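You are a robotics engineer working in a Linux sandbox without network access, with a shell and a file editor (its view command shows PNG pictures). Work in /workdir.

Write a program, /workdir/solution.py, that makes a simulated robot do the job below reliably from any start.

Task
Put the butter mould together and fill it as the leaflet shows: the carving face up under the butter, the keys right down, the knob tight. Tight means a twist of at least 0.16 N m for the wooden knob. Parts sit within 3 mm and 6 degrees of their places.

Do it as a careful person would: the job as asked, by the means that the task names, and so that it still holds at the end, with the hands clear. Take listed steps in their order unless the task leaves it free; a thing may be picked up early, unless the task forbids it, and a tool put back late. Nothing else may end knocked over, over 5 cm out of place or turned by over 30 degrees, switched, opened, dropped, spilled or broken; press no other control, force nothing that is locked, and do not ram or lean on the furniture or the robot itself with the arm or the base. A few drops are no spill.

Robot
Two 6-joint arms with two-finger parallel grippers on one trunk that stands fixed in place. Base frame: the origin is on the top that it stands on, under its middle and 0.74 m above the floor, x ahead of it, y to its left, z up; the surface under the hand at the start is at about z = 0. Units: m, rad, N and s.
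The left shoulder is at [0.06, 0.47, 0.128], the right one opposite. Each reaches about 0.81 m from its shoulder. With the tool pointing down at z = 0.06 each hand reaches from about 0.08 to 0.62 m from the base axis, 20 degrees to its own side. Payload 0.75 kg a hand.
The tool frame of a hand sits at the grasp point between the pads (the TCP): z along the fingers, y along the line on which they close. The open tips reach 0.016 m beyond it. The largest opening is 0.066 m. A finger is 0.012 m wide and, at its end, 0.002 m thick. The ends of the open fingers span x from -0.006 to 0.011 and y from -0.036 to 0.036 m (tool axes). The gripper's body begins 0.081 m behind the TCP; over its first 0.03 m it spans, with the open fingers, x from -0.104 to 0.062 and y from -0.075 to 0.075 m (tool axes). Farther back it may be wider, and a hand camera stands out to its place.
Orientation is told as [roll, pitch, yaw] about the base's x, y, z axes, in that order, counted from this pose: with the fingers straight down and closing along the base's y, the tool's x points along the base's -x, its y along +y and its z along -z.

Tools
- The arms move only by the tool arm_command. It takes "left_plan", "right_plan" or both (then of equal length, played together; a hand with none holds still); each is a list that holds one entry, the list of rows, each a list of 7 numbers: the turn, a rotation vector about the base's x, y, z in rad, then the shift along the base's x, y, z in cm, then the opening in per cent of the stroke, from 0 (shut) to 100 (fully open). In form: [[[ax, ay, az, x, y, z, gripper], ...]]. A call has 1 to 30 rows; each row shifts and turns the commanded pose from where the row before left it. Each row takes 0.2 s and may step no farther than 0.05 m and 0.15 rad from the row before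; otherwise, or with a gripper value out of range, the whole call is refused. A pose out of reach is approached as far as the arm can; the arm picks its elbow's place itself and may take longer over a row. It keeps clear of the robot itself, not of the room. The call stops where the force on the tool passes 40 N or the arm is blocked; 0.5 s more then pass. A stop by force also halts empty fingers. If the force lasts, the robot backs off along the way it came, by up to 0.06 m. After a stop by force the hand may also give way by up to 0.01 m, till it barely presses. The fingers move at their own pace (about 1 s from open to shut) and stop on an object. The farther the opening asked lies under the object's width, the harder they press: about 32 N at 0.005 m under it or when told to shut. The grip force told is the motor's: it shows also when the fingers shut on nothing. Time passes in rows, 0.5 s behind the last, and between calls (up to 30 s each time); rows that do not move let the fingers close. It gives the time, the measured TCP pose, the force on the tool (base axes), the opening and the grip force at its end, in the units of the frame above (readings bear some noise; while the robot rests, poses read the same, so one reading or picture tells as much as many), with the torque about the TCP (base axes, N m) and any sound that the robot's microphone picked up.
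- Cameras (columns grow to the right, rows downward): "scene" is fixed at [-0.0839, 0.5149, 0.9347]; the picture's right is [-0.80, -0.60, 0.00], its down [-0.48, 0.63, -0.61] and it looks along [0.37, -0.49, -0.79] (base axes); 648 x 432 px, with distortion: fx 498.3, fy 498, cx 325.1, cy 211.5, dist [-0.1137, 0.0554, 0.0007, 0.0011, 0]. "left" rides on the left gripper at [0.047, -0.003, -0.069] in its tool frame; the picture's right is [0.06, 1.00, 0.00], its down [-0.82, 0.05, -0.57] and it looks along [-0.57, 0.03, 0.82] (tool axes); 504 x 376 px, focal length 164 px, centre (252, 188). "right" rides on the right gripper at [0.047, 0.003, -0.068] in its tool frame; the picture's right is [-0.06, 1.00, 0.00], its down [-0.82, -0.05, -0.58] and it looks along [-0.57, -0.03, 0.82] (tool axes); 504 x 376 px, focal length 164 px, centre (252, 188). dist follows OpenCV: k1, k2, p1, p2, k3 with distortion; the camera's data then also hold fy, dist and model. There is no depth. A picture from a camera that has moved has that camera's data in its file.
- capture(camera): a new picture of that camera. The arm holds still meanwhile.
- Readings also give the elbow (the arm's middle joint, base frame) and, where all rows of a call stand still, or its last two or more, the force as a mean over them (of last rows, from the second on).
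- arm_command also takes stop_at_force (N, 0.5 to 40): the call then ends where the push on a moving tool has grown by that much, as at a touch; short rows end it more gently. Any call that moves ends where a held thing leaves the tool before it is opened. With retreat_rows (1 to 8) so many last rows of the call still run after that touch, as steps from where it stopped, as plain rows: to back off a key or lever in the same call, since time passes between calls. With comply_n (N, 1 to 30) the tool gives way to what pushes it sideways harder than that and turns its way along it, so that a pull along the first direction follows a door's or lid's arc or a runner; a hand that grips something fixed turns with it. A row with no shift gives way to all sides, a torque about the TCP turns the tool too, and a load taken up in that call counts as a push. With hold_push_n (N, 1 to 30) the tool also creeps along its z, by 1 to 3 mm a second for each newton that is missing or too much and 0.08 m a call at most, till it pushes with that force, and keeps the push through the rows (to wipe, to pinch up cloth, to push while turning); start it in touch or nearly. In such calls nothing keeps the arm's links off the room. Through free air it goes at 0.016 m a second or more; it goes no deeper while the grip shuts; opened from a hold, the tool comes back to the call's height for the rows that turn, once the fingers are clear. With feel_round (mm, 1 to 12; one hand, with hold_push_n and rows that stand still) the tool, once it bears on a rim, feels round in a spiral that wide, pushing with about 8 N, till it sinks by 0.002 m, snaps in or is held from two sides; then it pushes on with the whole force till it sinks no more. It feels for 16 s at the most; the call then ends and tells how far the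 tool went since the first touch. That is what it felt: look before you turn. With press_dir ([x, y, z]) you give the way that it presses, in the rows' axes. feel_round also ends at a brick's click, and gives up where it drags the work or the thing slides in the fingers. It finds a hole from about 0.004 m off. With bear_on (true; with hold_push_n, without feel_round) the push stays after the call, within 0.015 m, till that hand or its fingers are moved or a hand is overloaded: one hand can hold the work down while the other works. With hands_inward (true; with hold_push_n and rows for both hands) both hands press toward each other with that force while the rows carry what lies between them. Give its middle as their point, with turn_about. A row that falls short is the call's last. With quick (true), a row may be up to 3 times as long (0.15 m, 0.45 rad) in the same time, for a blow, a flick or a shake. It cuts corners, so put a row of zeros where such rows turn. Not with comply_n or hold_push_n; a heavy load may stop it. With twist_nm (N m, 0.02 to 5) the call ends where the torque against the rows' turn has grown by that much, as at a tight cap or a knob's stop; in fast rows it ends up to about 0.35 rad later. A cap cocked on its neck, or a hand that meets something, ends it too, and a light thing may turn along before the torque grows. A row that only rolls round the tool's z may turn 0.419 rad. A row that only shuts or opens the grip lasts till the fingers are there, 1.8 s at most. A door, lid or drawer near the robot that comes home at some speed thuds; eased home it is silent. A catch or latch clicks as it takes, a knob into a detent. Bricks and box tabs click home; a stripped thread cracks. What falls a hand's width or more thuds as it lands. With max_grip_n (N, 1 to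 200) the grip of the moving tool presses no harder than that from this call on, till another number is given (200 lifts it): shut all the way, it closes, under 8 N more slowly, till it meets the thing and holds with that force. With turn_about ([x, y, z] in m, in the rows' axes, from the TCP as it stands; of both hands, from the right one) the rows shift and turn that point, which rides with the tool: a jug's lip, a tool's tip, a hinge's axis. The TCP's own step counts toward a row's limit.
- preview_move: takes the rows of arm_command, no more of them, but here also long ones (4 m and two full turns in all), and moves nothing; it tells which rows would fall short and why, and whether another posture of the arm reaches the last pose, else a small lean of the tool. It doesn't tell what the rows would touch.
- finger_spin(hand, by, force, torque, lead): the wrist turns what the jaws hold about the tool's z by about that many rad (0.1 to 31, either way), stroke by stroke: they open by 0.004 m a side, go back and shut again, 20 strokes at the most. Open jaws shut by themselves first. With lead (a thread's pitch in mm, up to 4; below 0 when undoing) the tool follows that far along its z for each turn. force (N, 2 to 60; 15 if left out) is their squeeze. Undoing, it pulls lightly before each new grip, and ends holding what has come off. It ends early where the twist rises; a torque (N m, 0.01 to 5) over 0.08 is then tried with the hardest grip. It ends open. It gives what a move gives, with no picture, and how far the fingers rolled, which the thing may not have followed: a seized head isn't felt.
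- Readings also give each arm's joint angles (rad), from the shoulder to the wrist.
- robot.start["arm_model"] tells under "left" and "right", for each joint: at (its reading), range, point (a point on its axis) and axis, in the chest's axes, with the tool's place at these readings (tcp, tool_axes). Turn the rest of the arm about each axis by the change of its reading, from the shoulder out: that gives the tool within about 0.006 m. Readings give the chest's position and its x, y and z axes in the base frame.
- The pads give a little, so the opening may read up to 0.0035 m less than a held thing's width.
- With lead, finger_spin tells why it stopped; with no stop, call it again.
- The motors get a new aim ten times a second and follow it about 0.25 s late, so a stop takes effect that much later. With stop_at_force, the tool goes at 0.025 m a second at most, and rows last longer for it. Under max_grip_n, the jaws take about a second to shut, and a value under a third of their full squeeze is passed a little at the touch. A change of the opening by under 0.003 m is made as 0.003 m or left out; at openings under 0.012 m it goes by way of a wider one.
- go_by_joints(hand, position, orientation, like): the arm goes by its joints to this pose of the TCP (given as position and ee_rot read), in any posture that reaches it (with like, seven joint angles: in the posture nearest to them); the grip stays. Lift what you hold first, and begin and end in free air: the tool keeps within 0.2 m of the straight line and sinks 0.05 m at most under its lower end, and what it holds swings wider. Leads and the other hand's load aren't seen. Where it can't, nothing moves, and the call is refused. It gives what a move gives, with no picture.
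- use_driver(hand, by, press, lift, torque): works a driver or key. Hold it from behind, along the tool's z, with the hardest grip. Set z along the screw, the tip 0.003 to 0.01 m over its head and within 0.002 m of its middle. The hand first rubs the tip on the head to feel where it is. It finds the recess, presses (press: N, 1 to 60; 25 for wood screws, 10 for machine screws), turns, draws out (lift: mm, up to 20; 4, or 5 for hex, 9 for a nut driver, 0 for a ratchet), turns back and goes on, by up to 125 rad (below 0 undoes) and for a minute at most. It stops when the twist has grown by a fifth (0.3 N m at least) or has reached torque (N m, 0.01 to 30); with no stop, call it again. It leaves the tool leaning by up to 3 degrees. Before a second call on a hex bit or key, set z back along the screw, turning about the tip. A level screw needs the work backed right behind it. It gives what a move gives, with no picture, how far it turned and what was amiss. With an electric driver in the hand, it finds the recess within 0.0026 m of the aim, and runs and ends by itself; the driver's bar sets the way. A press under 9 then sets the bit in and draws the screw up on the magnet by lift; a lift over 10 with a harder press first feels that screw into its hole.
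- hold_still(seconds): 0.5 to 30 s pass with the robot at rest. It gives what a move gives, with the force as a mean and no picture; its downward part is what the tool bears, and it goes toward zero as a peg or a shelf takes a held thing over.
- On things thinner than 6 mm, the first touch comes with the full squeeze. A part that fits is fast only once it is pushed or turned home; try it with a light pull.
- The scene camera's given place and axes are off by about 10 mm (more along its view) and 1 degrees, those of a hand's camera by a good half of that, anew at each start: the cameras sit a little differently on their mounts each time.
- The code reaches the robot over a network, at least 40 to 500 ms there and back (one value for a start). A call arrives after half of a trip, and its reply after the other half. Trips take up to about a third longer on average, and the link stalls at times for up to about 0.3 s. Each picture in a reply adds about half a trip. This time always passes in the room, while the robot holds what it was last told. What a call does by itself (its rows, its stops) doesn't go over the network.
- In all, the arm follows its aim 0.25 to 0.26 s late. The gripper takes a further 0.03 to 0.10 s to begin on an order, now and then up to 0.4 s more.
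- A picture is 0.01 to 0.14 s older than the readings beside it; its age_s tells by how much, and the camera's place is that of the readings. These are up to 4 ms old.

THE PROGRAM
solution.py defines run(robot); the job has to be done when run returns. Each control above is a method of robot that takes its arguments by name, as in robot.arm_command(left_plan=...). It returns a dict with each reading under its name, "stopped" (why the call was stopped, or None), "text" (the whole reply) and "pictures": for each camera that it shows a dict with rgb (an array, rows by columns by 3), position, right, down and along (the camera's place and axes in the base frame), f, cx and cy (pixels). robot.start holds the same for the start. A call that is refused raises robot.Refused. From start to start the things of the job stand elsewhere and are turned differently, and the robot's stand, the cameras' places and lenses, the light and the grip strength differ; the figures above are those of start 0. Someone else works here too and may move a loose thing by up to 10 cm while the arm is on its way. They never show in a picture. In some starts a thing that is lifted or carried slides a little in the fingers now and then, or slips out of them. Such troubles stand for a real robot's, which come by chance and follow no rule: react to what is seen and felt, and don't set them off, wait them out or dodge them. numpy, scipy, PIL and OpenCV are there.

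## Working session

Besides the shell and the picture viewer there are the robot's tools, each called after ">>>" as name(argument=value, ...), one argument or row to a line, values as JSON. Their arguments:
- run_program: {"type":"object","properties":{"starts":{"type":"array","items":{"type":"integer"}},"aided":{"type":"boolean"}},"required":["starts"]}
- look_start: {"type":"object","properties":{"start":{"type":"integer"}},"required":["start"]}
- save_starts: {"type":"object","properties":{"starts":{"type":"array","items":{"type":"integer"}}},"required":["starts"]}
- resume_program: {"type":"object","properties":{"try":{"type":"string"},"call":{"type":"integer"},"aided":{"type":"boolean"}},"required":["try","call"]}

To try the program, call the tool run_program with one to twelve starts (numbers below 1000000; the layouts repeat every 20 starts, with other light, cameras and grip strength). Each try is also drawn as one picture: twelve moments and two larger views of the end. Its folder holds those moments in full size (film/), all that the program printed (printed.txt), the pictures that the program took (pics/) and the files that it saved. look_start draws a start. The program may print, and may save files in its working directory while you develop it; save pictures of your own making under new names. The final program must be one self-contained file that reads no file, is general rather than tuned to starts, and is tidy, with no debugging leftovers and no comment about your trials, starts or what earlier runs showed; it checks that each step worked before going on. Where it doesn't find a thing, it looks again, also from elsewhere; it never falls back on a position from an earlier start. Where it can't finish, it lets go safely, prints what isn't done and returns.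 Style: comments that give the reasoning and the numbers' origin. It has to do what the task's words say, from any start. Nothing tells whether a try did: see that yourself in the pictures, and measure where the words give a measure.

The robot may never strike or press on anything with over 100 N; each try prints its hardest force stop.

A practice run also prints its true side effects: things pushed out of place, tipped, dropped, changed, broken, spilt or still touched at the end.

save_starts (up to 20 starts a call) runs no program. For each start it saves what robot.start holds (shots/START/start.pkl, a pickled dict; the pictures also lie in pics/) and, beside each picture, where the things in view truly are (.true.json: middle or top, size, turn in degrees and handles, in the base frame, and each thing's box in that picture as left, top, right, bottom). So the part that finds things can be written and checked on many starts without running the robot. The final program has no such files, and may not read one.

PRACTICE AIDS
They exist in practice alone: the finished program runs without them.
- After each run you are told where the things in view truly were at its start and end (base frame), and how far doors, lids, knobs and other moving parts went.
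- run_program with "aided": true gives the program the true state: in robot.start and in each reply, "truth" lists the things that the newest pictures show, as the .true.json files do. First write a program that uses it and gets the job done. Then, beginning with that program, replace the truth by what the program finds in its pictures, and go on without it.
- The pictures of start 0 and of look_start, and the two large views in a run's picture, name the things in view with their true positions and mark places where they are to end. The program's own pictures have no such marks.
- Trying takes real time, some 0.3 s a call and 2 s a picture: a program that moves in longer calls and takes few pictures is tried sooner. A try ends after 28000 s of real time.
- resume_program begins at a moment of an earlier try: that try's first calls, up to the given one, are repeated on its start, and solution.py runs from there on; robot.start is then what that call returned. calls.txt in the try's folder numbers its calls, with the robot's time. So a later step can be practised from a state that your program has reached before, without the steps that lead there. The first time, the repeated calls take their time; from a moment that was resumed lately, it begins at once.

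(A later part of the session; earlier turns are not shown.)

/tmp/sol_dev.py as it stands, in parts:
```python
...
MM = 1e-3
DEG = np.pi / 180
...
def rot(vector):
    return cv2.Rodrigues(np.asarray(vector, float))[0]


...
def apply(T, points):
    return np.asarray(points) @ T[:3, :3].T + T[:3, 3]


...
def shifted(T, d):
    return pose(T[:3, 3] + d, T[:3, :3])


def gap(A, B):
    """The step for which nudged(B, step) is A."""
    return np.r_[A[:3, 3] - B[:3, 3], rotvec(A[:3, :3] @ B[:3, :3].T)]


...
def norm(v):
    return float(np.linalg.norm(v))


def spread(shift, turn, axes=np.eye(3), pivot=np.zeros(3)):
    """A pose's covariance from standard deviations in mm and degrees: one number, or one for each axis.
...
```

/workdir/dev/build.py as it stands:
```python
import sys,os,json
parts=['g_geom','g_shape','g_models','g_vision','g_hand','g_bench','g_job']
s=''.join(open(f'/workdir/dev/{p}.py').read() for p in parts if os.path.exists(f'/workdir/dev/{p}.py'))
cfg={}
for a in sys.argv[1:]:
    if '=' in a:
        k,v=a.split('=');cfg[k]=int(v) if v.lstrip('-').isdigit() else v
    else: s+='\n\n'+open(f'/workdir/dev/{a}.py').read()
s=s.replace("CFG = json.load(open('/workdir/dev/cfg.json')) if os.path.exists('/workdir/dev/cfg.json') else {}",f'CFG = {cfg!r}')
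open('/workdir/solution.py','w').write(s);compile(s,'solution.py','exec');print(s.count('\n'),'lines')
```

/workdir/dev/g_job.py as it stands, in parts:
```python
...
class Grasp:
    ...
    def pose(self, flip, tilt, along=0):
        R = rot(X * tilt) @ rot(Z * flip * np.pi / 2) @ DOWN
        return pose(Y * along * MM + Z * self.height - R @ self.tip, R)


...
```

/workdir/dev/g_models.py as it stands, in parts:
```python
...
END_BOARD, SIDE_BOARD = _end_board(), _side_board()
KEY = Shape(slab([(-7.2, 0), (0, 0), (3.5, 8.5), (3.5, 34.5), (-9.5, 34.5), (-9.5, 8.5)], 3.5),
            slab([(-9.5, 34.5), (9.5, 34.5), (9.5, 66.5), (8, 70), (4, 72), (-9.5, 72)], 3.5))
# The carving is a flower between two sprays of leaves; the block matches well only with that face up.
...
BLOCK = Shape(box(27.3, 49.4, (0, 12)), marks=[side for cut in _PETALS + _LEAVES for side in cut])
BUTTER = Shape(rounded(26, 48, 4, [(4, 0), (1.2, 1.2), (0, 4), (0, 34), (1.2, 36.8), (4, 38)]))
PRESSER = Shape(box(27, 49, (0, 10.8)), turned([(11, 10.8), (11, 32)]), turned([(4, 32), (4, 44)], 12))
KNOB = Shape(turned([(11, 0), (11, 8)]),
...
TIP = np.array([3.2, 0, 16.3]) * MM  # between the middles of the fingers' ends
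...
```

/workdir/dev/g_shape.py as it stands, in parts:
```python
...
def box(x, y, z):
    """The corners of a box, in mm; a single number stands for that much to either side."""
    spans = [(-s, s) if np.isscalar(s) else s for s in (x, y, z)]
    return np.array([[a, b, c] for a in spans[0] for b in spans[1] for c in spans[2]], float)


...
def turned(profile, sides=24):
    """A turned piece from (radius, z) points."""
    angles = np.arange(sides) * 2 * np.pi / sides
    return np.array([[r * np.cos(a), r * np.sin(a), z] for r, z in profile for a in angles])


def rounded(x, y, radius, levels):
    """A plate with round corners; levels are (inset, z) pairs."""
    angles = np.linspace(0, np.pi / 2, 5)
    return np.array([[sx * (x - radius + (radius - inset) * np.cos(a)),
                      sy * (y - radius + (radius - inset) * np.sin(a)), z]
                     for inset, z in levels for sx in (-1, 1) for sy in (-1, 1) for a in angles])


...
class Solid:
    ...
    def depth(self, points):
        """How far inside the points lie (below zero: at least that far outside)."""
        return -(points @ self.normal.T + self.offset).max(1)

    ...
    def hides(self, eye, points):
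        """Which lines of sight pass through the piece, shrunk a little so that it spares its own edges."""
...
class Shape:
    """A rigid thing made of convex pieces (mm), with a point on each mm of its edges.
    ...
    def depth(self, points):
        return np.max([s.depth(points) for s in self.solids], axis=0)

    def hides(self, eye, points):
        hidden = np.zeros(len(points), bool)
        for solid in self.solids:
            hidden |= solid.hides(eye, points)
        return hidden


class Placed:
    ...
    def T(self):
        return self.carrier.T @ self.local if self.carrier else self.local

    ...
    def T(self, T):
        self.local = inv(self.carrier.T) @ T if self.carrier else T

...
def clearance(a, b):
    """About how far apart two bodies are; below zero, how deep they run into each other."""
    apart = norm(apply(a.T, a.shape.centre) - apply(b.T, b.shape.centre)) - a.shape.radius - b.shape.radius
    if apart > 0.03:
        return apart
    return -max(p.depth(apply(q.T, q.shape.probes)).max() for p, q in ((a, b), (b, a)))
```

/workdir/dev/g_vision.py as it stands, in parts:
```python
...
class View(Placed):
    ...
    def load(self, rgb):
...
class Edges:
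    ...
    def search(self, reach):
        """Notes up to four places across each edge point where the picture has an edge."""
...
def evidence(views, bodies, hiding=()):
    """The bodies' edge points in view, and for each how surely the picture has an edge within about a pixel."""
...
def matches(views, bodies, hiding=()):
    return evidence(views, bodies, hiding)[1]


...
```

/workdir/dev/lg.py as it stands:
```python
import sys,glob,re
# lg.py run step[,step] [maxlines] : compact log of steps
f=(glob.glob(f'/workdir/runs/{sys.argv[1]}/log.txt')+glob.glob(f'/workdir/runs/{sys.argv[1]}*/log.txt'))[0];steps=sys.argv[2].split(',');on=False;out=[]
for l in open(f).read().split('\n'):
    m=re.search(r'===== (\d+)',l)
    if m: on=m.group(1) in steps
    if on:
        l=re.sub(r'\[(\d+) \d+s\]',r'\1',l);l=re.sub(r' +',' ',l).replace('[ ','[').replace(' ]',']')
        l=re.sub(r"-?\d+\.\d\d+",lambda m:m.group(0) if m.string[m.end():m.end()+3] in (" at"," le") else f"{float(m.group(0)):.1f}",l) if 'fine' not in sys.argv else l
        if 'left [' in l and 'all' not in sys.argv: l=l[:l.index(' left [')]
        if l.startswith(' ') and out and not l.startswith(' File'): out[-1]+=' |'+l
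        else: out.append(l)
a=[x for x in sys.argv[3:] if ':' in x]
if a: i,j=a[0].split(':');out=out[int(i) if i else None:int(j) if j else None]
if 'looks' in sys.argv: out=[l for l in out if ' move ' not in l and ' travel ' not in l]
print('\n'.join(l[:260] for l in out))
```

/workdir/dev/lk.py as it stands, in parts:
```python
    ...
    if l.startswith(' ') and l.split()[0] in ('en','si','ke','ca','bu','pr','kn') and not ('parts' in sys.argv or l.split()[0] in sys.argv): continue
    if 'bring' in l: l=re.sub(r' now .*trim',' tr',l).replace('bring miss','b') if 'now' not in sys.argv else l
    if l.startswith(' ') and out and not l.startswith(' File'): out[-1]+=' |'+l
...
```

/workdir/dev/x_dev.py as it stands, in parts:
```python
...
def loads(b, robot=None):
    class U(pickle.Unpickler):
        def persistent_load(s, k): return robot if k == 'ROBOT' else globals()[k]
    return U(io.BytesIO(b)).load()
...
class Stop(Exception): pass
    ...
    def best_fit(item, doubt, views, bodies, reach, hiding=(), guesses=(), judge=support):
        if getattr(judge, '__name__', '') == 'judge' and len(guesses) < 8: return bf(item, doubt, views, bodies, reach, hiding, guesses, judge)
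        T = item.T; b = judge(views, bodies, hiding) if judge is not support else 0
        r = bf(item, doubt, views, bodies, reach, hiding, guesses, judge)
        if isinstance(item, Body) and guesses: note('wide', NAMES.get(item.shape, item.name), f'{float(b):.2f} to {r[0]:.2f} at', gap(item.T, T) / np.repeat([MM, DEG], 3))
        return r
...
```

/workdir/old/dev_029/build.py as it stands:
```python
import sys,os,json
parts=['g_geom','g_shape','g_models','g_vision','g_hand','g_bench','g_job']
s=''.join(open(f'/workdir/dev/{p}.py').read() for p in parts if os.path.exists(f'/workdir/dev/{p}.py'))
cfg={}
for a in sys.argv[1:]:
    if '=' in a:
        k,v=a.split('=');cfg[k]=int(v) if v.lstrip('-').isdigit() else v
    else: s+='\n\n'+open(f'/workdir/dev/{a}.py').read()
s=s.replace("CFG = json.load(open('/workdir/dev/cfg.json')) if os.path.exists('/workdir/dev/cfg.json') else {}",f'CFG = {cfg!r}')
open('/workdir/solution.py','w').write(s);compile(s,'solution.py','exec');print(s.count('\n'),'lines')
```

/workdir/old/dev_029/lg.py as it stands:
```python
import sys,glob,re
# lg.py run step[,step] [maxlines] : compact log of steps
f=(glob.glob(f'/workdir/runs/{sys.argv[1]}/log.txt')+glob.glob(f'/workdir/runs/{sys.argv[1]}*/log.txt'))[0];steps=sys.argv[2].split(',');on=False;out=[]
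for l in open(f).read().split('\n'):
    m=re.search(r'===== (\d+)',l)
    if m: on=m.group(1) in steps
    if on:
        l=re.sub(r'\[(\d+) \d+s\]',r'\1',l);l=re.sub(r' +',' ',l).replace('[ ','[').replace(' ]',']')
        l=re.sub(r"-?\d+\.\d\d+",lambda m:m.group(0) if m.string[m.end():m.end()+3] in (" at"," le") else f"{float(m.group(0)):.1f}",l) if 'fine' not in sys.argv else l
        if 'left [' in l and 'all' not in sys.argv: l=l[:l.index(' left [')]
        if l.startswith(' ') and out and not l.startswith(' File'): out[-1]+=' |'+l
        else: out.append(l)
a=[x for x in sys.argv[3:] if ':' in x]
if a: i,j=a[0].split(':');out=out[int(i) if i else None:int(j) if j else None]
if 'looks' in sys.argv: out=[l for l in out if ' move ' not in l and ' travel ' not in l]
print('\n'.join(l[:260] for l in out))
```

View /workdir/pics/a.png

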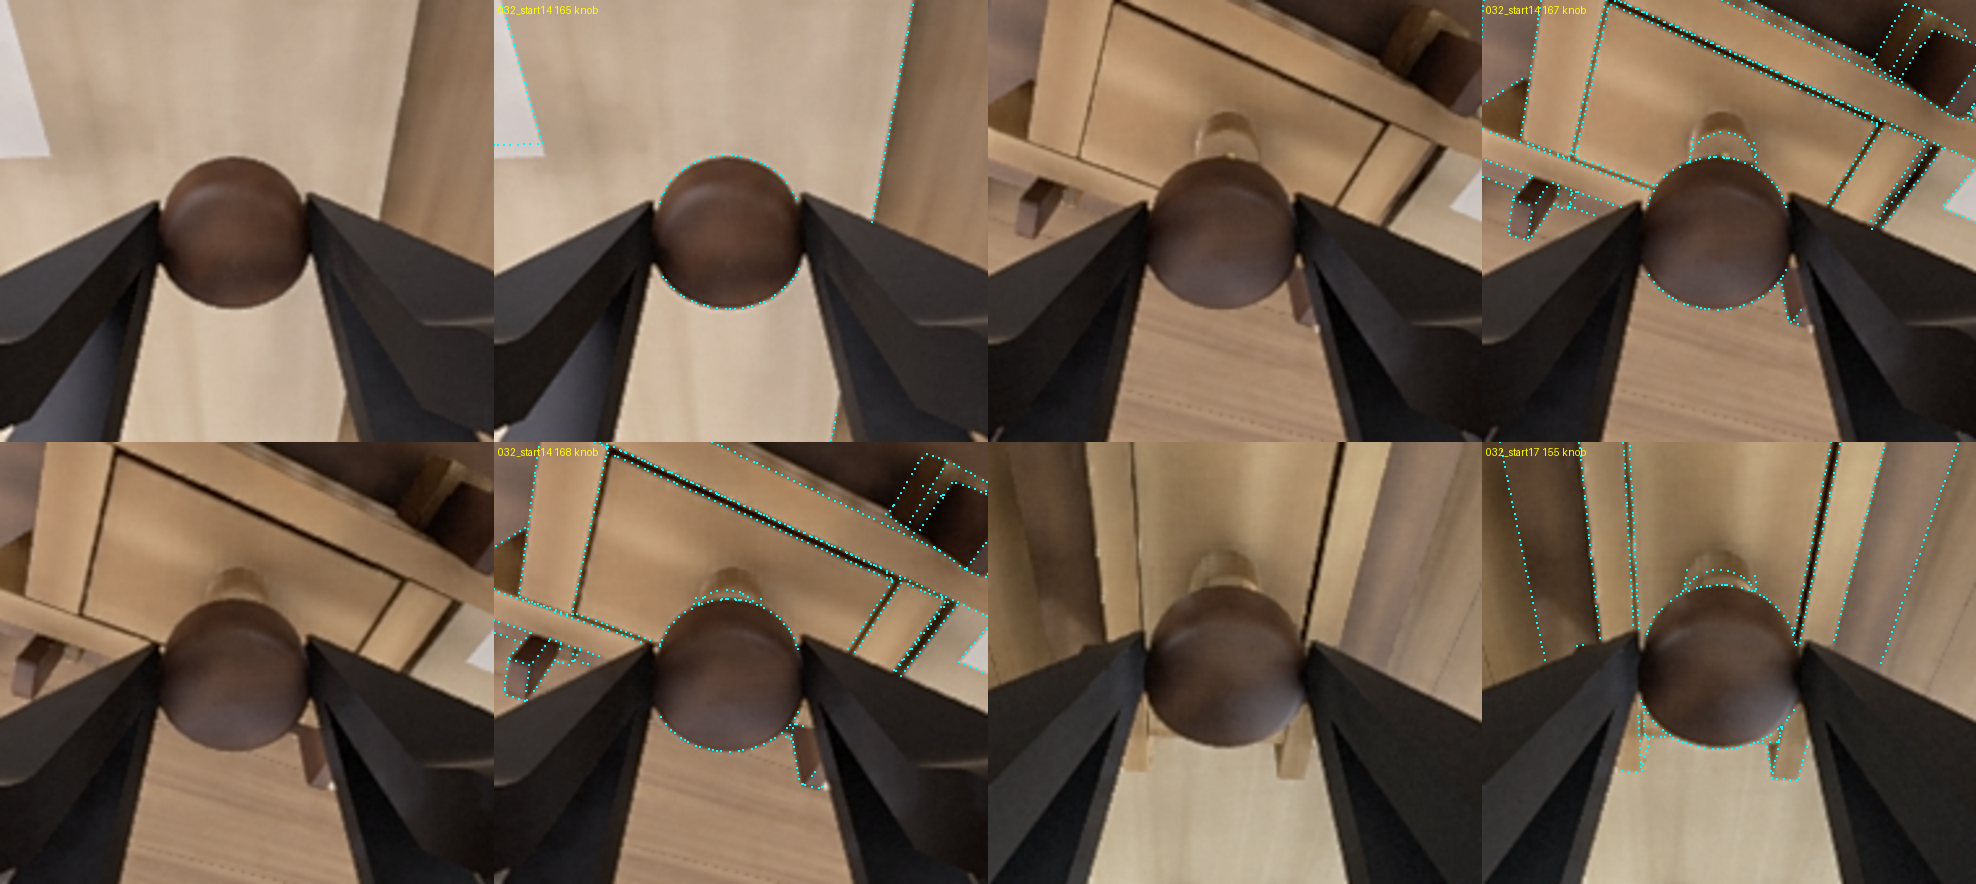

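```bash
cd /workdir; export OMP_NUM_THREADS=1 OPENBLAS_NUM_THREADS=1; mkdir -p old/dev_032; cp dev/g_*.py old/dev_032/; python3 - <<'EOF'
import re
p='dev/g_models.py';s=open(p).read()
s=s.replace("(-9.5, 34.5), (-9.5, 8.5)], 3.5),","(-9.5, 34.5), (-9.5, 8.5)], 3.25),").replace("(4, 72), (-9.5, 72)], 3.5))","(4, 72), (-9.5, 72)], 3.25))")
s=s.replace("rounded(26, 48, 4, [(4, 0), (1.2, 1.2), (0, 4), (0, 34), (1.2, 36.8), (4, 38)])","rounded(25.5, 48, 5.5, [(5.5, 0), (1.6, 1.6), (0, 5.5), (0, 32.5), (1.6, 36.4), (5.5, 38)])")
s=s.replace("Shape(box(27, 49, (0, 10.8)), turned([(11, 10.8), (11, 32)]), turned([(4, 32), (4, 44)], 12))","Shape(box(27, 49, (0, 12)), turned([(11, 12), (11, 32)]), turned([(3.6, 32), (3.6, 43.3)], 12))")
open(p,'w').write(s)
EOF
cat dev/holdset.py | cut -c1-220; python3 dev/build.py x_dev; cat > dev/hv.py <<'EOF'
def make(margin=.02,wide=.15,tight=(.1,.15),hid=1,chance=0,pen=0,fz=2,fy=1):
  def check(view,load,tool,mould,rest):
    held,tips=load.T,apply(tool,TIP);axes,pivot=held[:3,:3],tips-held[:3,3]
    behind,sure=evidence([view],mould,rest)
    eye=view.T[:3,3]
    def judge(*scene):
        own,hidden=matches(*scene),np.maximum(sure[load.hides(eye,behind)]-chance,0)/(1-chance)
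        return (own.sum()-hid*hidden.sum())/(len(own)+10)-(load.depth(tips[None])[0]<-2*MM)-pen*norm(gap(load.T,held)[3:])/DEG
    def attempt(shift,turn,slides=(),pivots=()):
        guesses=[shifted(held,-z*MM*Z) for z in slides]+[pose(tips,rot(axes[:,0]*a*DEG))@pose(-tips)@held for a in pivots]
        load.T=held;A=axes if turn[0]>.5 else np.c_[axes[:,0],np.cross(Z,axes[:,0]),Z]
        return best_fit(load,spread(shift,turn,A,pivot),[view],[load],6,mould[1:],guesses,judge)[0],load.T
    before=judge([view],[load],mould[1:]);a,b=tight
    touching=min(clearance(load,o) for o in mould)<3*MM
    if load.fresh: score,T=attempt([.4,fy,fz],[2,.5,.5],(4,8))
    elif touching: score,T=attempt([a,.15,2],[2,b,b],(-4,),(-8,-4,4,8))
    else: score,T=attempt([a,.15,3],[.3,b,b],(4,8))
    if score<min(load.score-.12,.55):
        s,U=attempt([a,2,4],[5,b,b],(-4,12,16),range(-36,37,8))
        if s>score+wide: score,T=s,U
    load.score,load.T=(score,T) if score>before+margin else (before,held)
  return check
VAR=dict(a=make(),b=make(chance=.5),c=make(chance=.5,pen=.01),d=make(chance=.5,pen=.005,fz=1))
EOF
python3 dev/hb.py knob,key,presser,butter a b c d | cut -c1-330
```

```text
exec(open('/workdir/dev/lib.py').read())
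TN={'end board':'end board','side board':'side board','key':'walnut key','carved block':'carved block','butter':'butter block','presser':'presser plate','knob':'wooden knob'}
def mkview(e):
    T=e['told'];v=View(dict(rgb=e['rgb'],f=e['f'],cx=252,cy=188,position=T[:3,3],right=T[:3,0],down=T[:3,1],along=T[:3,2]))
    v.T=e['T'];v.q=e['q'];v.width=e['width'];v.e=e;v.bodies=[Body(*b) for b in e['bodies']];v.score=1;return v
def holdviews(runs,names=None):
    for r in runs:
        E=loads(open(rundir(r)+'/views.pkl','rb').read());last=None
        for i,e in enumerate(E):
            k=e['load']
            if k is None or e['truth'] is None: last=None;continue
            name=NAMES[e['bodies'][k][0]]
            if names and name not in names: last=None;continue
            v=mkview(e);L=v.bodies[k];v.name=name;v.i=i;v.run=r.split('/')[-1];v.L=L;finger_blind(v)
            v.tool=v.T@inv(e['mount']);L.T=v.tool@e['hold']
            P=[t for t in e['truth'] if t['name']=='mould plinth'];P=P[0] if P else lastP;lastP=P
            plinth=[b for b in v.bodies if b.shape is PLINTH][0];v.plinth=plinth
            v.fix=pose(np.array(P['centre'])-[0,0,.011],yaw=(P['yaw']+90)*DEG if abs(P['yaw']+90)>1.5 else 0)@inv(plinth.T)
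            c=apply(v.fix@L.T,L.shape.centre);C=[t for t in e['truth'] if t['name']==TN[name]]
            v.true=min(C,key=lambda t:norm(np.array(t['centre'])-c)) if C else None
            if v.true and norm(np.array(v.true['centre'])-c)>0.03: v.true=None
            seats=e.get('seats')
            v.others=[b for j,b in enumerate(v.bodies) if j!=k and b.shape in NAMES and (seats[j] is not None if seats else norm((b.T-plinth.T)[:2,3])<0.09)]
            v.first=last!=(k,e['side']);last=(k,e['side']);v.near=norm((L.T-plinth.T)[:2,3])<0.12
            yield v
def err(v,T):
    if v.true is None: return None
    A=v.fix@T;tilt=np.degrees(np.arccos(min(A[2,2],1)))
    return np.r_[(apply(A,v.L.shape.centre)-v.true['centre'])/MM,tilt-v.true['tilt']]
RUNS=sorted(glob.glob('/workdir/runs/029*')+glob.glob('/workdir/runs/030*'))
def report(R,detail=True):
    for name in TN:
        E=[e for e in R if e[0]==name]
        if not E: continue
        A=np.array([e[3] for e in E]);print(name,len(A),'mean',A.mean(0),'sd',A.std(0))
        bad=[e for e in E if abs(e[3][3])>2.2 or norm(e[3][:3]-np.median(A[:,:3],0))>2.8]
        print('   bad',len(bad),*[f'{e[1][2:]}#{e[2]}{e[3].round(1)}' for e in bad[:14]*detail])
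1848 lines
== a
knob 24 med [ 0.39  0.35 -0.27 -0.73] sd [0.8  0.71 0.87 1.71] mad [1.08 0.67 0.57 1.85] bad 6
     s12#162[ 1.5  0.5  0.5 -3. ] s13#159[ 0.3  1.5  0.1 -3.1] s3#166[ 1.1  1.  -0.3 -2.8] s5#162,163,164[ 0.9  0.3  0.1 -5.5]
key 312 med [ 0.14  0.33  0.16 -0.19] sd [0.63 1.18 1.22 1.15] mad [0.64 1.15 0.85 0.78] bad 36
     s16#125,126,147,148,149[-0.3  5.9 -0.9  5. ] s17#84[ 0.9 -2.4  2.  -0.9] s2#123,124,125,126,130[-0.1 -1.2  5.3  0.5] s3#116,117,118[-0.6 -3.   1.1 -2.4]
presser 66 med [0.2  0.42 0.44 0.02] sd [0.47 0.82 0.49 0.89] mad [0.52 0.81 0.36 0.83] bad 0
    
butter 73 med [ 0.18 -0.15  1.37  0.12] sd [0.41 0.58 0.54 1.24] mad [0.44 0.63 0.61 1.57] bad 1
     s2#157[0.1 0.3 0.3 3.5]
== b
knob 24 med [ 0.39  0.29 -0.27 -0.73] sd [0.8  0.71 0.87 1.68] mad [1.08 0.58 0.56 1.85] bad 6
     s12#162[ 1.5  0.5  0.5 -3. ] s13#159[ 0.3  1.5  0.1 -3.1] s3#166[ 1.1  1.  -0.3 -2.8] s5#162,163,164[ 0.8  0.1  0.1 -5.3]
key 312 med [ 0.14  0.31  0.16 -0.19] sd [0.64 1.18 1.23 1.15] mad [0.64 1.17 0.86 0.78] bad 36
     s16#125,126,147,148,149[-0.3  5.9 -0.9  5. ] s17#84[ 0.9 -2.4  2.  -0.9] s2#123,124,125,126,130[-0.1 -1.2  5.3  0.5] s3#116,117,118[-0.6 -3.   1.1 -2.4]
presser 66 med [0.19 0.42 0.47 0.02] sd [0.47 0.8  0.47 0.97] mad [0.52 0.81 0.36 0.83] bad 1
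     s13#142[0.2 1.5 0.7 3.1]
butter 73 med [ 0.17 -0.15  1.38  0.05] sd [0.41 0.57 0.53 1.21] mad [0.44 0.62 0.55 1.48] bad 1
     s2#157[0.1 0.3 0.3 3.5]
== c
knob 24 med [ 0.39  0.29 -0.27 -0.73] sd [0.8  0.71 0.87 1.69] mad [1.08 0.58 0.56 1.85] bad 6
     s12#162[ 1.5  0.5  0.5 -3. ] s13#159[ 0.3  1.5  0.1 -3.1] s3#166[ 1.1  1.  -0.3 -2.8] s5#162,163,164[ 0.8  0.1  0.1 -5.3]
key 312 med [ 0.15  0.29  0.16 -0.23] sd [0.64 1.36 1.67 1.62] mad [0.67 1.25 0.88 0.76] bad 40
     s16#125,126,147,148,149[-1.2  4.8 -8.4 10.6] s17#84[ 0.9 -2.4  2.  -0.9] s18#164[ 0.7  5.4  0.2 -2.4] s2#123,124,125,126,130[-0.4 -0.8  4.8  0.8] s3#116,117,118[-0.6 -3.   1.1 -2.4]
presser 66 med [0.19 0.4  0.47 0.16] sd [0.44 0.8  0.52 0.76] mad [0.52 0.73 0.42 0.58] bad 0
    
butter 73 med [ 0.16 -0.15  1.38  0.2 ] sd [0.41 0.56 0.61 1.29] mad [0.45 0.62 0.62 1.73] bad 1
     s2#157[0.1 0.3 0.3 3.5]
== d
knob 24 med [ 0.39  0.29 -0.27 -0.73] sd [0.8  0.71 0.87 1.69] mad [1.08 0.58 0.56 1.85] bad 6
     s12#162[ 1.5  0.5  0.5 -3. ] s13#159[ 0.3  1.5  0.1 -3.1] s3#166[ 1.1  1.  -0.3 -2.8] s5#162,163,164[ 0.8  0.1  0.1 -5.3]
key 312 med [ 0.15  0.33  0.16 -0.17] sd [0.65 1.21 1.18 1.16] mad [0.65 1.2  0.86 0.79] bad 38
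     s16#125,126,147,148,149[-0.3  5.9 -0.9  5. ] s17#84[ 0.9 -2.4  2.  -0.9] s18#164[ 0.7  5.4  0.2 -2.4] s2#123,124,125,126,130[-0.4 -0.8  4.8  0.8] s3#116,117,118[-0.6 -3.   1.1 -2.4]
presser 66 med [0.21 0.4  0.44 0.12] sd [0.44 0.82 0.52 0.92] mad [0.49 0.83 0.4  0.78] bad 1
     s3#144[0.6 0.5 1.7 3. ]
butter 73 med [ 0.17 -0.16  1.45  0.07] sd [0.41 0.58 0.53 1.21] mad [0.39 0.63 0.58 1.44] bad 1
     s2#157[0.1 0.3 0.2 3.5]
126 s
```

```bash
cd /workdir; for s in 5 12 13 3; do n=$(grep "=====.*knob" runs/032_start$s/log.txt | tail -1 | awk '{print $4}'); echo "s$s step $n"; python3 dev/lk.py 032_start$s $n | grep -E "true|tips|grip|entered|travel" | sed -E 's/\| mould[^|]*//; s/trim.*//; s/q2.*//' | awk '/entered/{exit} {print}' | tail -13 | cut -c1-150; done
```

```text
s5 step 15
550 true wooden [197 14 17] -37 0;
551 travel r off [-0.2 1.2 0.7] [0.4 0.1 -0.2] 
554 travel l off [-1.1 -2.5 0.3] [-0.4 -0.2 -0.1] 
559 grip 0 -> 34.2 32.7
561 true wooden [195 14 49] -36 1;
561 look#161 0.74 | 0.79 tips [0.2 -3.1 20] [3.2 0.2 -0.2]
564 travel l off [-1 -1.1 0.2] [0.1 0 -0.2] 
565 true wooden [332 14 160] -82 3;
565 look#162 0.76 | 0.41 tips [0.3 -3.7 20.7] [4.6 0.2 0] | now [0 -0.7 121] [-1.1 0.2 -1.1]
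567 true wooden [332 11 142] -83 4;
567 look#163 0.85 | 0.56 tips [0.3 -3.7 20.7] [4.6 0.2 0] | now [0 -4.1 103.6] [-0.5 -0.4 -1.3]
574 true wooden [332 12 129] -82 6;
574 look#164 0.83 | 0.42 tips [0.3 -3.7 20.7] [4.6 0.2 0] | now [-0.1 -2.8 90.2] [-0.7 -0.3 -1.3]
s12 step 18
529 grip 52 -> 52.3 0.1
532 travel r off [0.6 0.2 -1.7] [0.1 0 0] 
534 travel l off [-0.3 -0.8 -1.2] [-0.1 0 0.1] 
539 grip 0 -> 34.3 33.3
541 true wooden [198 13 45] -124 1;
541 look#160 0.75 | 0.62 tips [0.5 3.2 23.2] [-2.6 0.3 0.1]
543 travel l off [-0.7 -1.5 -1.6] [0.1 0 -0.1] 
544 true wooden [334 10 159] 10 3;
544 look#161 0.79 | 0.56 tips [-0.7 -3.3 23.2] [3.3 -0.2 0] | now [-0.7 -1.7 120.2] [-0.1 0 -1.7]
546 true wooden [333 10 140] 10 4;
546 look#162 0.80 | 0.61 tips [-0.7 -3.3 23.1] [3.3 -0.2 0] | now [-1.4 -2.4 101.9] [0.3 0.2 -1.9]
553 true wooden [333 11 128] 10 0;
553 look#163 0.79 | 0.38 tips [-0.6 -3.5 23.7] [4.4 -0.2 -0.1] | now [-1.3 -0.7 89.2] [-1.2 0.1 -1.9]
s13 step 15
515 grip 52 -> 52.3 0.1
518 travel r off [-0.5 -0.8 -1] [-0.2 -0.3 0.1] 
520 travel l off [-0.3 -1.7 -0.6] [-0.3 -0.2 0.1] 
525 grip 0 -> 34.3 33.1
527 true wooden [197 15 50] -52 1;
527 look#156 0.68 | 0.56 tips [0.8 3.8 21.6] [-2.1 0.1 -0.1]
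529 travel l off [-0.6 -1.9 -1.7] [0 -0.1 -0.3] 
530 true wooden [332 12 159] 84 3;
530 look#157 0.69 | 0.46 tips [-0.9 -4.1 22.1] [3 0.1 0.1] | now [-2 -0.8 119.9] [-0.5 0.1 1.4]
532 true wooden [332 12 141] 84 3;
532 look#158 0.74 | 0.46 tips [-0.9 -4.1 22.1] [3 0.1 0.1] | now [-2.7 -1.2 101.7] [0 0.2 1.4]
539 true wooden [333 14 128] 84 4;
539 look#159 0.74 | 0.45 tips [-0.9 -4.1 22.1] [3 0.1 0.1] | now [-1.6 0.8 89.1] [-0.1 -0.1 1.4]
s3 step 14
567 true wooden [200 21 17] -45 0;
568 travel r off [-0.7 1.3 -0.4] [0.1 -0.3 0.1] 
570 travel l off [-1.7 -0.6 0.9] [-0.4 -0.1 0.1] 
575 grip 0 -> 34.7 23.7
577 true wooden [199 21 52] -45 0;
577 look#164 0.76 | 0.61 tips [-0.5 3.8 24.8] [2.2 -0.4 0.2]
579 travel l off [-1.9 0.8 -1.7] [0.2 0.3 -0.3] 
580 true wooden [334 18 159] 91 2;
580 look#165 0.77 | 0.56 tips [0.4 -3.8 24.8] [-2.2 0.4 0] | now [0.1 2 120.6] [0.2 0.2 0.8]
582 true wooden [331 16 142] 92 3;
582 look#166 0.82 | 0.52 tips [0.4 -3.7 24.8] [-2.2 0.4 0] | now [-1.9 -0.2 103.9] [-0.2 -0.1 1.2]
589 true wooden [333 18 128] 92 0;
589 look#167 0.81 | 0.56 tips [0.4 -3.7 24.7] [-2.2 0.4 0] | now [-0.2 0.5 90.1] [0 0 1.3]
```

```bash
cd /workdir; grep -h "TROUBLE\|=====" runs/032_start9/log.txt | tr '\n' ' ' | sed 's/=====//g; s/\[[0-9]* [0-9]*s\]//g'; echo; python3 dev/lk.py 032_start9 14 now | grep -v "move\|travel" | sed -E 's/trim/tr/; s/bring miss/b/' | cut -c1-210 | tail -62
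```

```text
  0 survey   1 end board   2 end board   3 carved block  TROUBLE the carved block is not where it was   4 search   5 review   6 carved block  TROUBLE the carved block does not go right down   7 review   8 carved block  TROUBLE the left arm was stopped in row 7 (left hand): the held thing left the tool; the commanded pose is now the measured one   9 search   10 review  TROUBLE the end board is not in its seat   11 review   12 end board   13 carved block   14 side board  TROUBLE the left arm was stopped in row 1 (left hand): the held thing left the tool; the commanded pose is now the measured one   15 search   16 review   17 side board   18 side board   19 key   20 key   21 key   22 key   23 butter  TROUBLE the butter does not go right down   24 review   25 butter  TROUBLE the butter does not go right down 
240 ===== 14 side board
240 plan left side board 6.7 0 z [0 -0.7 -0.7] x [0 -0.7 0.7]
240 plan left side board 6.7 0 z [0 -0.7 -0.7] x [0 -0.7 0.7]
243 look#83 0.82 | side board 0.83 at [-72.1 366.3 -11.7] [-0.2 0 -0.2]
245 look#84 0.80 | side board 0.80 at [-71.9 365.9 -11.9] [-0.2 0 -0.2]
247 grip 0 -> 11.5 22.5
249 true side [262 277 54] -90 2;
249 look#85 0.82 | 0.67 tips [-0.3 -31.7 60.2] [-42 -0.7 0]
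251 true side [415 -89 141] -94 4;
251 look#86 0.77 | 0.69 tips [-0.3 -31.8 64] [-40.8 -0.7 -0.1] | mould 0.78 at [0.1 -0.3 0.2] | now [82.1 -4.8 87.7] [-5.1 -3.4 -3.8]
252 b [-0.4 -1.5 0.3] now [82.3 0.8 27.7] [0.2 0.1 -3.4] tr [0 0 0]
253 true side [416 -86 82] -93 2;
253 look#87 0.77 | 0.70 tips [-0.2 -31.8 63.3] [-41.4 -0.7 0] | mould 0.80 at [0.1 -0.2 0.1] | now [81.7 0.9 29.1] [0.8 0.1 -3.4]
254 b [0.9 -0.5 3.7] now [81.1 -0.6 4.3] [0.3 0.2 -3.7] tr [0 0 0]
255 true side [415 -88 57] -94 2;
255 look#88 0.77 | 0.74 tips [-0.2 -31.8 63.4] [-41.4 -0.7 0] | mould 0.78 at [0.4 -2.1 0] | now [80.2 1.1 4.4] [0.5 0.3 -3.7]
256 b [-0.7 1.3 -4.9] now [82.4 -0.5 0.9] [-0.3 0.1 -3.4] tr [0 0 0]
257 true side [416 -90 53] -93 0;
257 look#89 0.78 | -0.23 tips [-0.2 -29.4 64.4] [-41.6 -0.7 0.1] | mould 0.78 at [0.5 -2.2 -0.1] | now [81.6 -2.8 0.1] [-0.1 0 -3.5]
258 b [-0.2 0.1 -1.5] now [81 0.9 0] [0 -0.1 -3.4] tr [0 0 0]
259 b [-2.1 -0.9 -1.5] now [80 1.9 0] [0 -0.3 -3.3] tr [0 0 0]
260 b [-0.2 1.5 -1.8] now [75.6 -0.5 0.1] [-0.2 -0.4 -3.2] tr [-1.2 -0.5 0]
261 b [1 -0.3 -1.9] now [72.2 1.3 0.3] [-0.1 -0.2 -3.5] tr [-1.4 0.3 0]
262 b [-0.7 -0.3 -1.9] now [71.4 1.3 0.2] [-0.2 -0.1 -3.6] tr [-1.4 0.3 0]
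263 b [-2.6 -0.6 -1.7] now [70.9 1.6 0.1] [-0.1 -0.3 -3.6] tr [-1.4 0.3 0]
264 true side [404 -86 53] -94 1;
264 look#90 0.74 | -0.20 tips [-0.2 -29.4 64.4] [-41.6 -0.7 0.1] | mould 0.77 at [0.4 -1.9 0.1] | now [69.9 0.3 0.1] [-0.1 -0.3 -3.8]
264 entered [-1.4 0.3 0]
265 b [1.3 -0.9 -1] now [68.7 2.8 -0.5] [0 0.1 -5.5] tr [-1.4 0.3 0]
266 b [0.6 -1.2 -1.3] now [67.8 3 -0.3] [0.1 -0.2 -4.6] tr [-1.4 0.3 0]
267 b [1 0.4 -1] now [65.8 1.4 -0.6] [0.1 -0.1 -3.8] tr [-1 -0.4 0]
268 b [0.5 0.6 -1.2] now [64.6 1.3 -0.3] [0 -0.1 -3] tr [-0.4 -0.1 0]
269 b [0.5 0.6 -1.6] now [63 1.4 -0.2] [0.2 -0.3 -2.1] tr [-0.4 -0.1 0]
270 b [0.5 -0.3 -1.4] now [61.4 2.4 -0.2] [0.1 -0.1 -1.3] tr [-0.4 -0.1 0]
271 true side [395 -85 53] -91 1;
271 look#91 0.77 | -0.25 tips [-0.2 -29.4 64.4] [-41.6 -0.7 0.1] | mould 0.81 at [0.6 -1.5 -0.1] | now [60.1 1.8 0.3] [0.1 -0.1 -1.2]
271 entered [-0.4 -0.1 0]
272 grip 0 -> 11.5 9.6
273 b [0 0.6 -3.7] now [60.6 0.8 -0.3] [-0.2 -0.2 -0.9] tr [-0.4 0 0]
274 look#92 0.79 | -0.25 tips [-0.2 -29.2 64.1] [-41.8 -1 0.5] | mould 0.79 at [0.5 -1.6 -0.1] | now [60 0.8 0.5] [0 0.1 -1.4]
275 b [-2.2 -0.8 -1.6] now [59.1 0.8 0.1] [0.2 -0.2 0.1] tr [-0.4 0 0]
276 b [-1.1 -1.1 -1.8] now [54.8 1.1 0.3] [0.1 -0.2 0.1] tr [-0.4 0 0]
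277 b [-2.5 -0.6 -1.9] now [53.1 0.6 0.4] [-0.1 -0.4 0.1] tr [-0.4 0 0]
278 b [-2.8 -0.7 -1.6] now [50.3 0.7 0.1] [-0.1 -0.5 0.3] tr [-0.4 0 0]
279 b [-1.7 -0.5 -1.5] now [46.2 0.5 0] [-0.2 -0.2 0.2] tr [-0.4 0 0]
280 b [-3.6 -1.2 -1.6] now [44.9 1.2 0.1] [-0.1 -0.3 0.4] tr [-0.4 0 0]
281 true side [380 -85 53] -91 4; end [334 -144 49] 90 0;
281 look#93 0.78 | -0.24 tips [-0.1 -29 64.1] [-41.8 -1.4 1.6] | mould 0.78 at [0.5 -1.5 -0.2] | now [44.2 0.5 0] [-0.2 -0.3 -0.7]
282 relax l [-1.4 0.3 -0.1]
283 grip 20 -> 19.5 0.2
284 grip 0 -> 11.5 8.4
285 STOPPED arm_command stopped in row 1 (left hand): the held thing left the tool; the commanded pose is now the measured one
285 TROUBLE the left arm was stopped in row 1 (left hand): the held thing left the tool; the commanded pose is now the measured one
287 grip 10 -> 10.1 0.1
```

```bash
cd /workdir; python3 - <<'EOF'
import re,glob,collections
D=collections.defaultdict(list)
for f in sorted(glob.glob('runs/03[02]_*/log.txt')):
    lab=None;z=[]
    for l in open(f).read().split('\n')+['===== 0 x']:
        m=re.search(r'===== \d+ (.*)',l)
        if m:
            if z and lab!='review': D[lab].append((z[0],max(z[:4]),f[5:8]+'s'+f.split('start')[1].split('/')[0]))
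            lab=m.group(1);z=[]
        m=re.search(r'tips \[(.*?)\]',l)
        if m: z.append(float(m.group(1).split()[2]))
for k,v in D.items(): print(k,len(v),'median',sorted(x[1] for x in v)[len(v)//2],'top',*[f'{a:.0f}>{b:.0f}({c})' for a,b,c in sorted(v,key=lambda x:-x[1])[:8]])
EOF
```

```text
end board 29 median 55.91 top 56>63(030s7) 56>60(032s17) 56>59(032s5) 55>58(030s4) 57>58(032s3) 56>56(032s14) 56>56(032s2) 56>56(032s19)
carved block 17 median 3.76 top 10>10(032s9) 6>9(032s9) 7>8(030s7) 4>6(030s7) 4>4(032s17) 4>4(032s3) 4>4(032s16) 4>4(032s0)
side board 32 median 45.75 top 60>64(032s9) 49>49(032s19) 48>48(032s12) 48>48(032s9) 48>48(032s0) 46>47(032s16) 47>47(032s12) 47>47(032s0)
key 68 median 59.47 top 69>69(030s7) 60>66(032s12) 58>65(032s3) 59>65(032s12) 64>64(030s7) 64>64(032s16) 64>64(032s16) 63>63(030s4)
butter 17 median 26.48 top 27>30(032s12) 30>30(032s17) 27>28(032s2) 28>28(032s16) 27>27(030s4) 27>27(030s7) 27>27(032s13) 26>27(032s0)
presser 13 median 19.37 top 19>21(030s4) 21>21(032s17) 20>20(032s2) 19>20(032s14) 20>20(032s18) 20>20(032s12) 19>19(032s3) 19>19(032s5)
knob 10 median 21.97 top 23>23(032s19) 23>23(032s5) 23>23(032s0) 22>22(032s14) 22>22(030s7) 21>21(030s4) 21>21(032s17) 20>20(032s3)
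```

```bash
cd /workdir; grep -l "wooden" runs/0[23]*/log.txt | while read f; do echo -n "$f: "; grep -o "wooden \[0.3[0-9]*, [-0-9.]*, 0.1[23][0-9]*\] [-0-9.]* [0-9.]*" $f | sed -E 's/wooden \[(.*), (.*), (.*)\] (.*) (.*)/\3:\5/' | head -7 | tr '\n' ' '; echo; done | grep -v ": $"; python3 - <<'EOF'
import pickle,sys
exec(open('/workdir/dev/holdset.py').read())
E=loads(open('/workdir/runs/032_start14/views.pkl','rb').read())
for i in (167,168): print([(t['name'],t['centre'],t.get('size')) for t in E[i]['truth'] if t['name'] in('wooden knob','presser plate','mould plinth')])
EOF
```

```text
runs/028_start1/log.txt: 0.138:1 0.131:1 0.128:0 0.127:0 0.125:0 0.124:0 0.123:0 
runs/029_start10/log.txt: 0.137:1 0.131:1 0.131:1 0.128:0 0.127:0 0.126:0 0.125:0 
runs/029_start11/log.txt: 0.13:1 0.128:0 0.127:0 0.126:0 0.125:0 0.124:0 0.123:0 
runs/029_start15/log.txt: 0.139:0 0.131:1 0.128:1 0.127:0 0.126:0 0.125:0 0.124:0 
runs/029_start3/log.txt: 0.138:1 0.13:1 0.128:0 0.127:0 0.126:0 0.125:0 0.124:0 
runs/029_start6/log.txt: 0.136:1 0.131:1 
runs/029_start7/log.txt: 0.124:0 
runs/029_start8/log.txt: 0.136:3 0.128:0 0.127:0 0.126:0 0.125:0 0.124:0 0.123:0 
runs/029_start9/log.txt: 0.131:0 0.13:0 
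runs/030_start4/log.txt: 0.138:0 0.132:0 0.128:0 0.127:0 0.126:0 0.125:0 0.124:0 
runs/030_start7/log.txt: 0.131:1 0.128:0 0.127:0 0.126:0 0.125:0 0.124:0 0.123:0 
runs/032_start0/log.txt: 0.128:1 0.127:0 0.126:0 0.125:0 0.124:0 0.123:0 0.122:0 
runs/032_start12/log.txt: 0.128:0 0.127:0 0.126:0 0.125:0 0.124:0 0.123:0 0.122:0 
runs/032_start13/log.txt: 0.128:4 0.127:0 0.126:0 0.125:0 0.124:0 0.123:0 0.122:0 
runs/032_start14/log.txt: 0.131:0 
runs/032_start17/log.txt: 0.139:1 0.128:0 0.127:0 0.126:0 0.125:0 0.124:0 0.123:0 
runs/032_start19/log.txt: 0.129:1 0.127:0 0.126:0 0.125:0 0.124:0 0.123:0 0.122:0 
runs/032_start3/log.txt: 0.128:0 0.127:0 0.126:0 0.125:0 0.124:0 0.123:0 0.122:0 
runs/032_start5/log.txt: 0.129:6 0.127:0 0.126:0 0.125:0 0.124:0 0.123:0 0.122:0 
[('mould plinth', [0.333, -0.082, 0.011], [0.22, 0.18, 0.022]), ('presser plate', [0.332, -0.082, 0.094], [0.098, 0.054, 0.044]), ('wooden knob', [0.332, -0.081, 0.141], [0.036, 0.036, 0.033])]
[('mould plinth', [0.333, -0.082, 0.011], [0.22, 0.18, 0.022]), ('presser plate', [0.331, -0.082, 0.092], [0.098, 0.054, 0.044]), ('wooden knob', [0.333, -0.081, 0.131], [0.036, 0.036, 0.033])]
```

```bash
cd /workdir; python3 - <<'EOF'
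exec(open('/workdir/dev/holdset.py').read())
for r in sorted(glob.glob('/workdir/runs/03[02]*')):
    E=loads(open(r+'/views.pkl','rb').read());o=[]
    for e in E:
        if e['label']=='knob' and e['truth']:
            d={t['name'].split()[0]:t for t in e['truth']}
            if 'presser' in d and 'wooden' in d and d['wooden']['centre'][2]>.115 and d['wooden']['centre'][2]<.145:
                o.append(f"{d['wooden']['centre'][2]*1000:.0f}/{d['presser']['centre'][2]*1000:.0f}/{d['butter']['centre'][2]*1000 if 'butter' in d else 0:.0f}({(d['wooden']['centre'][0]-d['presser']['centre'][0])*1000:.0f},{(d['wooden']['centre'][1]-d['presser']['centre'][1])*1000:.0f})")
    print(r[-11:],*o[:6])
EOF
```

```text
/030_start4 138/94/16(-1,-2) 132/94/16(-1,-1) 128/94/16(0,0) 127/94/16(0,0) 126/94/16(0,0) 125/94/16(0,0)
/030_start7 141/94/16(0,1) 131/93/16(0,1) 128/94/16(0,0) 127/94/16(0,0) 126/94/16(0,0) 125/94/16(0,0)
/032_start0 141/94/16(-1,1) 128/94/16(1,0) 127/94/16(0,0) 126/94/16(0,0) 125/94/16(0,0) 124/94/16(0,0)
032_start12 140/94/16(-2,-2) 128/94/16(-1,0) 127/94/16(0,0) 126/94/16(0,0) 125/94/16(0,0) 124/94/16(0,0)
032_start13 141/94/133(-2,-3) 128/93/16(0,-1) 127/94/16(0,0) 126/94/16(0,0) 125/94/16(0,0) 124/94/16(0,0)
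032_start14 141/94/16(0,1) 131/92/16(2,1)
032_start16
032_start17 139/94/133(-1,-2) 128/94/16(0,0) 127/94/16(0,0) 126/94/16(0,0) 125/94/16(0,0) 124/94/16(0,0)
032_start18
032_start19 144/94/16(0,2) 129/94/16(1,0) 127/94/16(0,0) 126/94/16(0,0) 125/94/16(0,0) 124/94/16(0,0)
/032_start2
/032_start3 142/94/133(-3,-1) 128/94/16(0,0) 127/94/16(0,0) 126/94/16(0,0) 125/94/16(0,0) 124/94/16(0,0)
/032_start5 142/94/16(0,-3) 129/93/16(0,-2) 127/94/16(0,0) 126/94/16(0,0) 125/94/16(0,0) 124/94/16(0,0)
/032_start9
```

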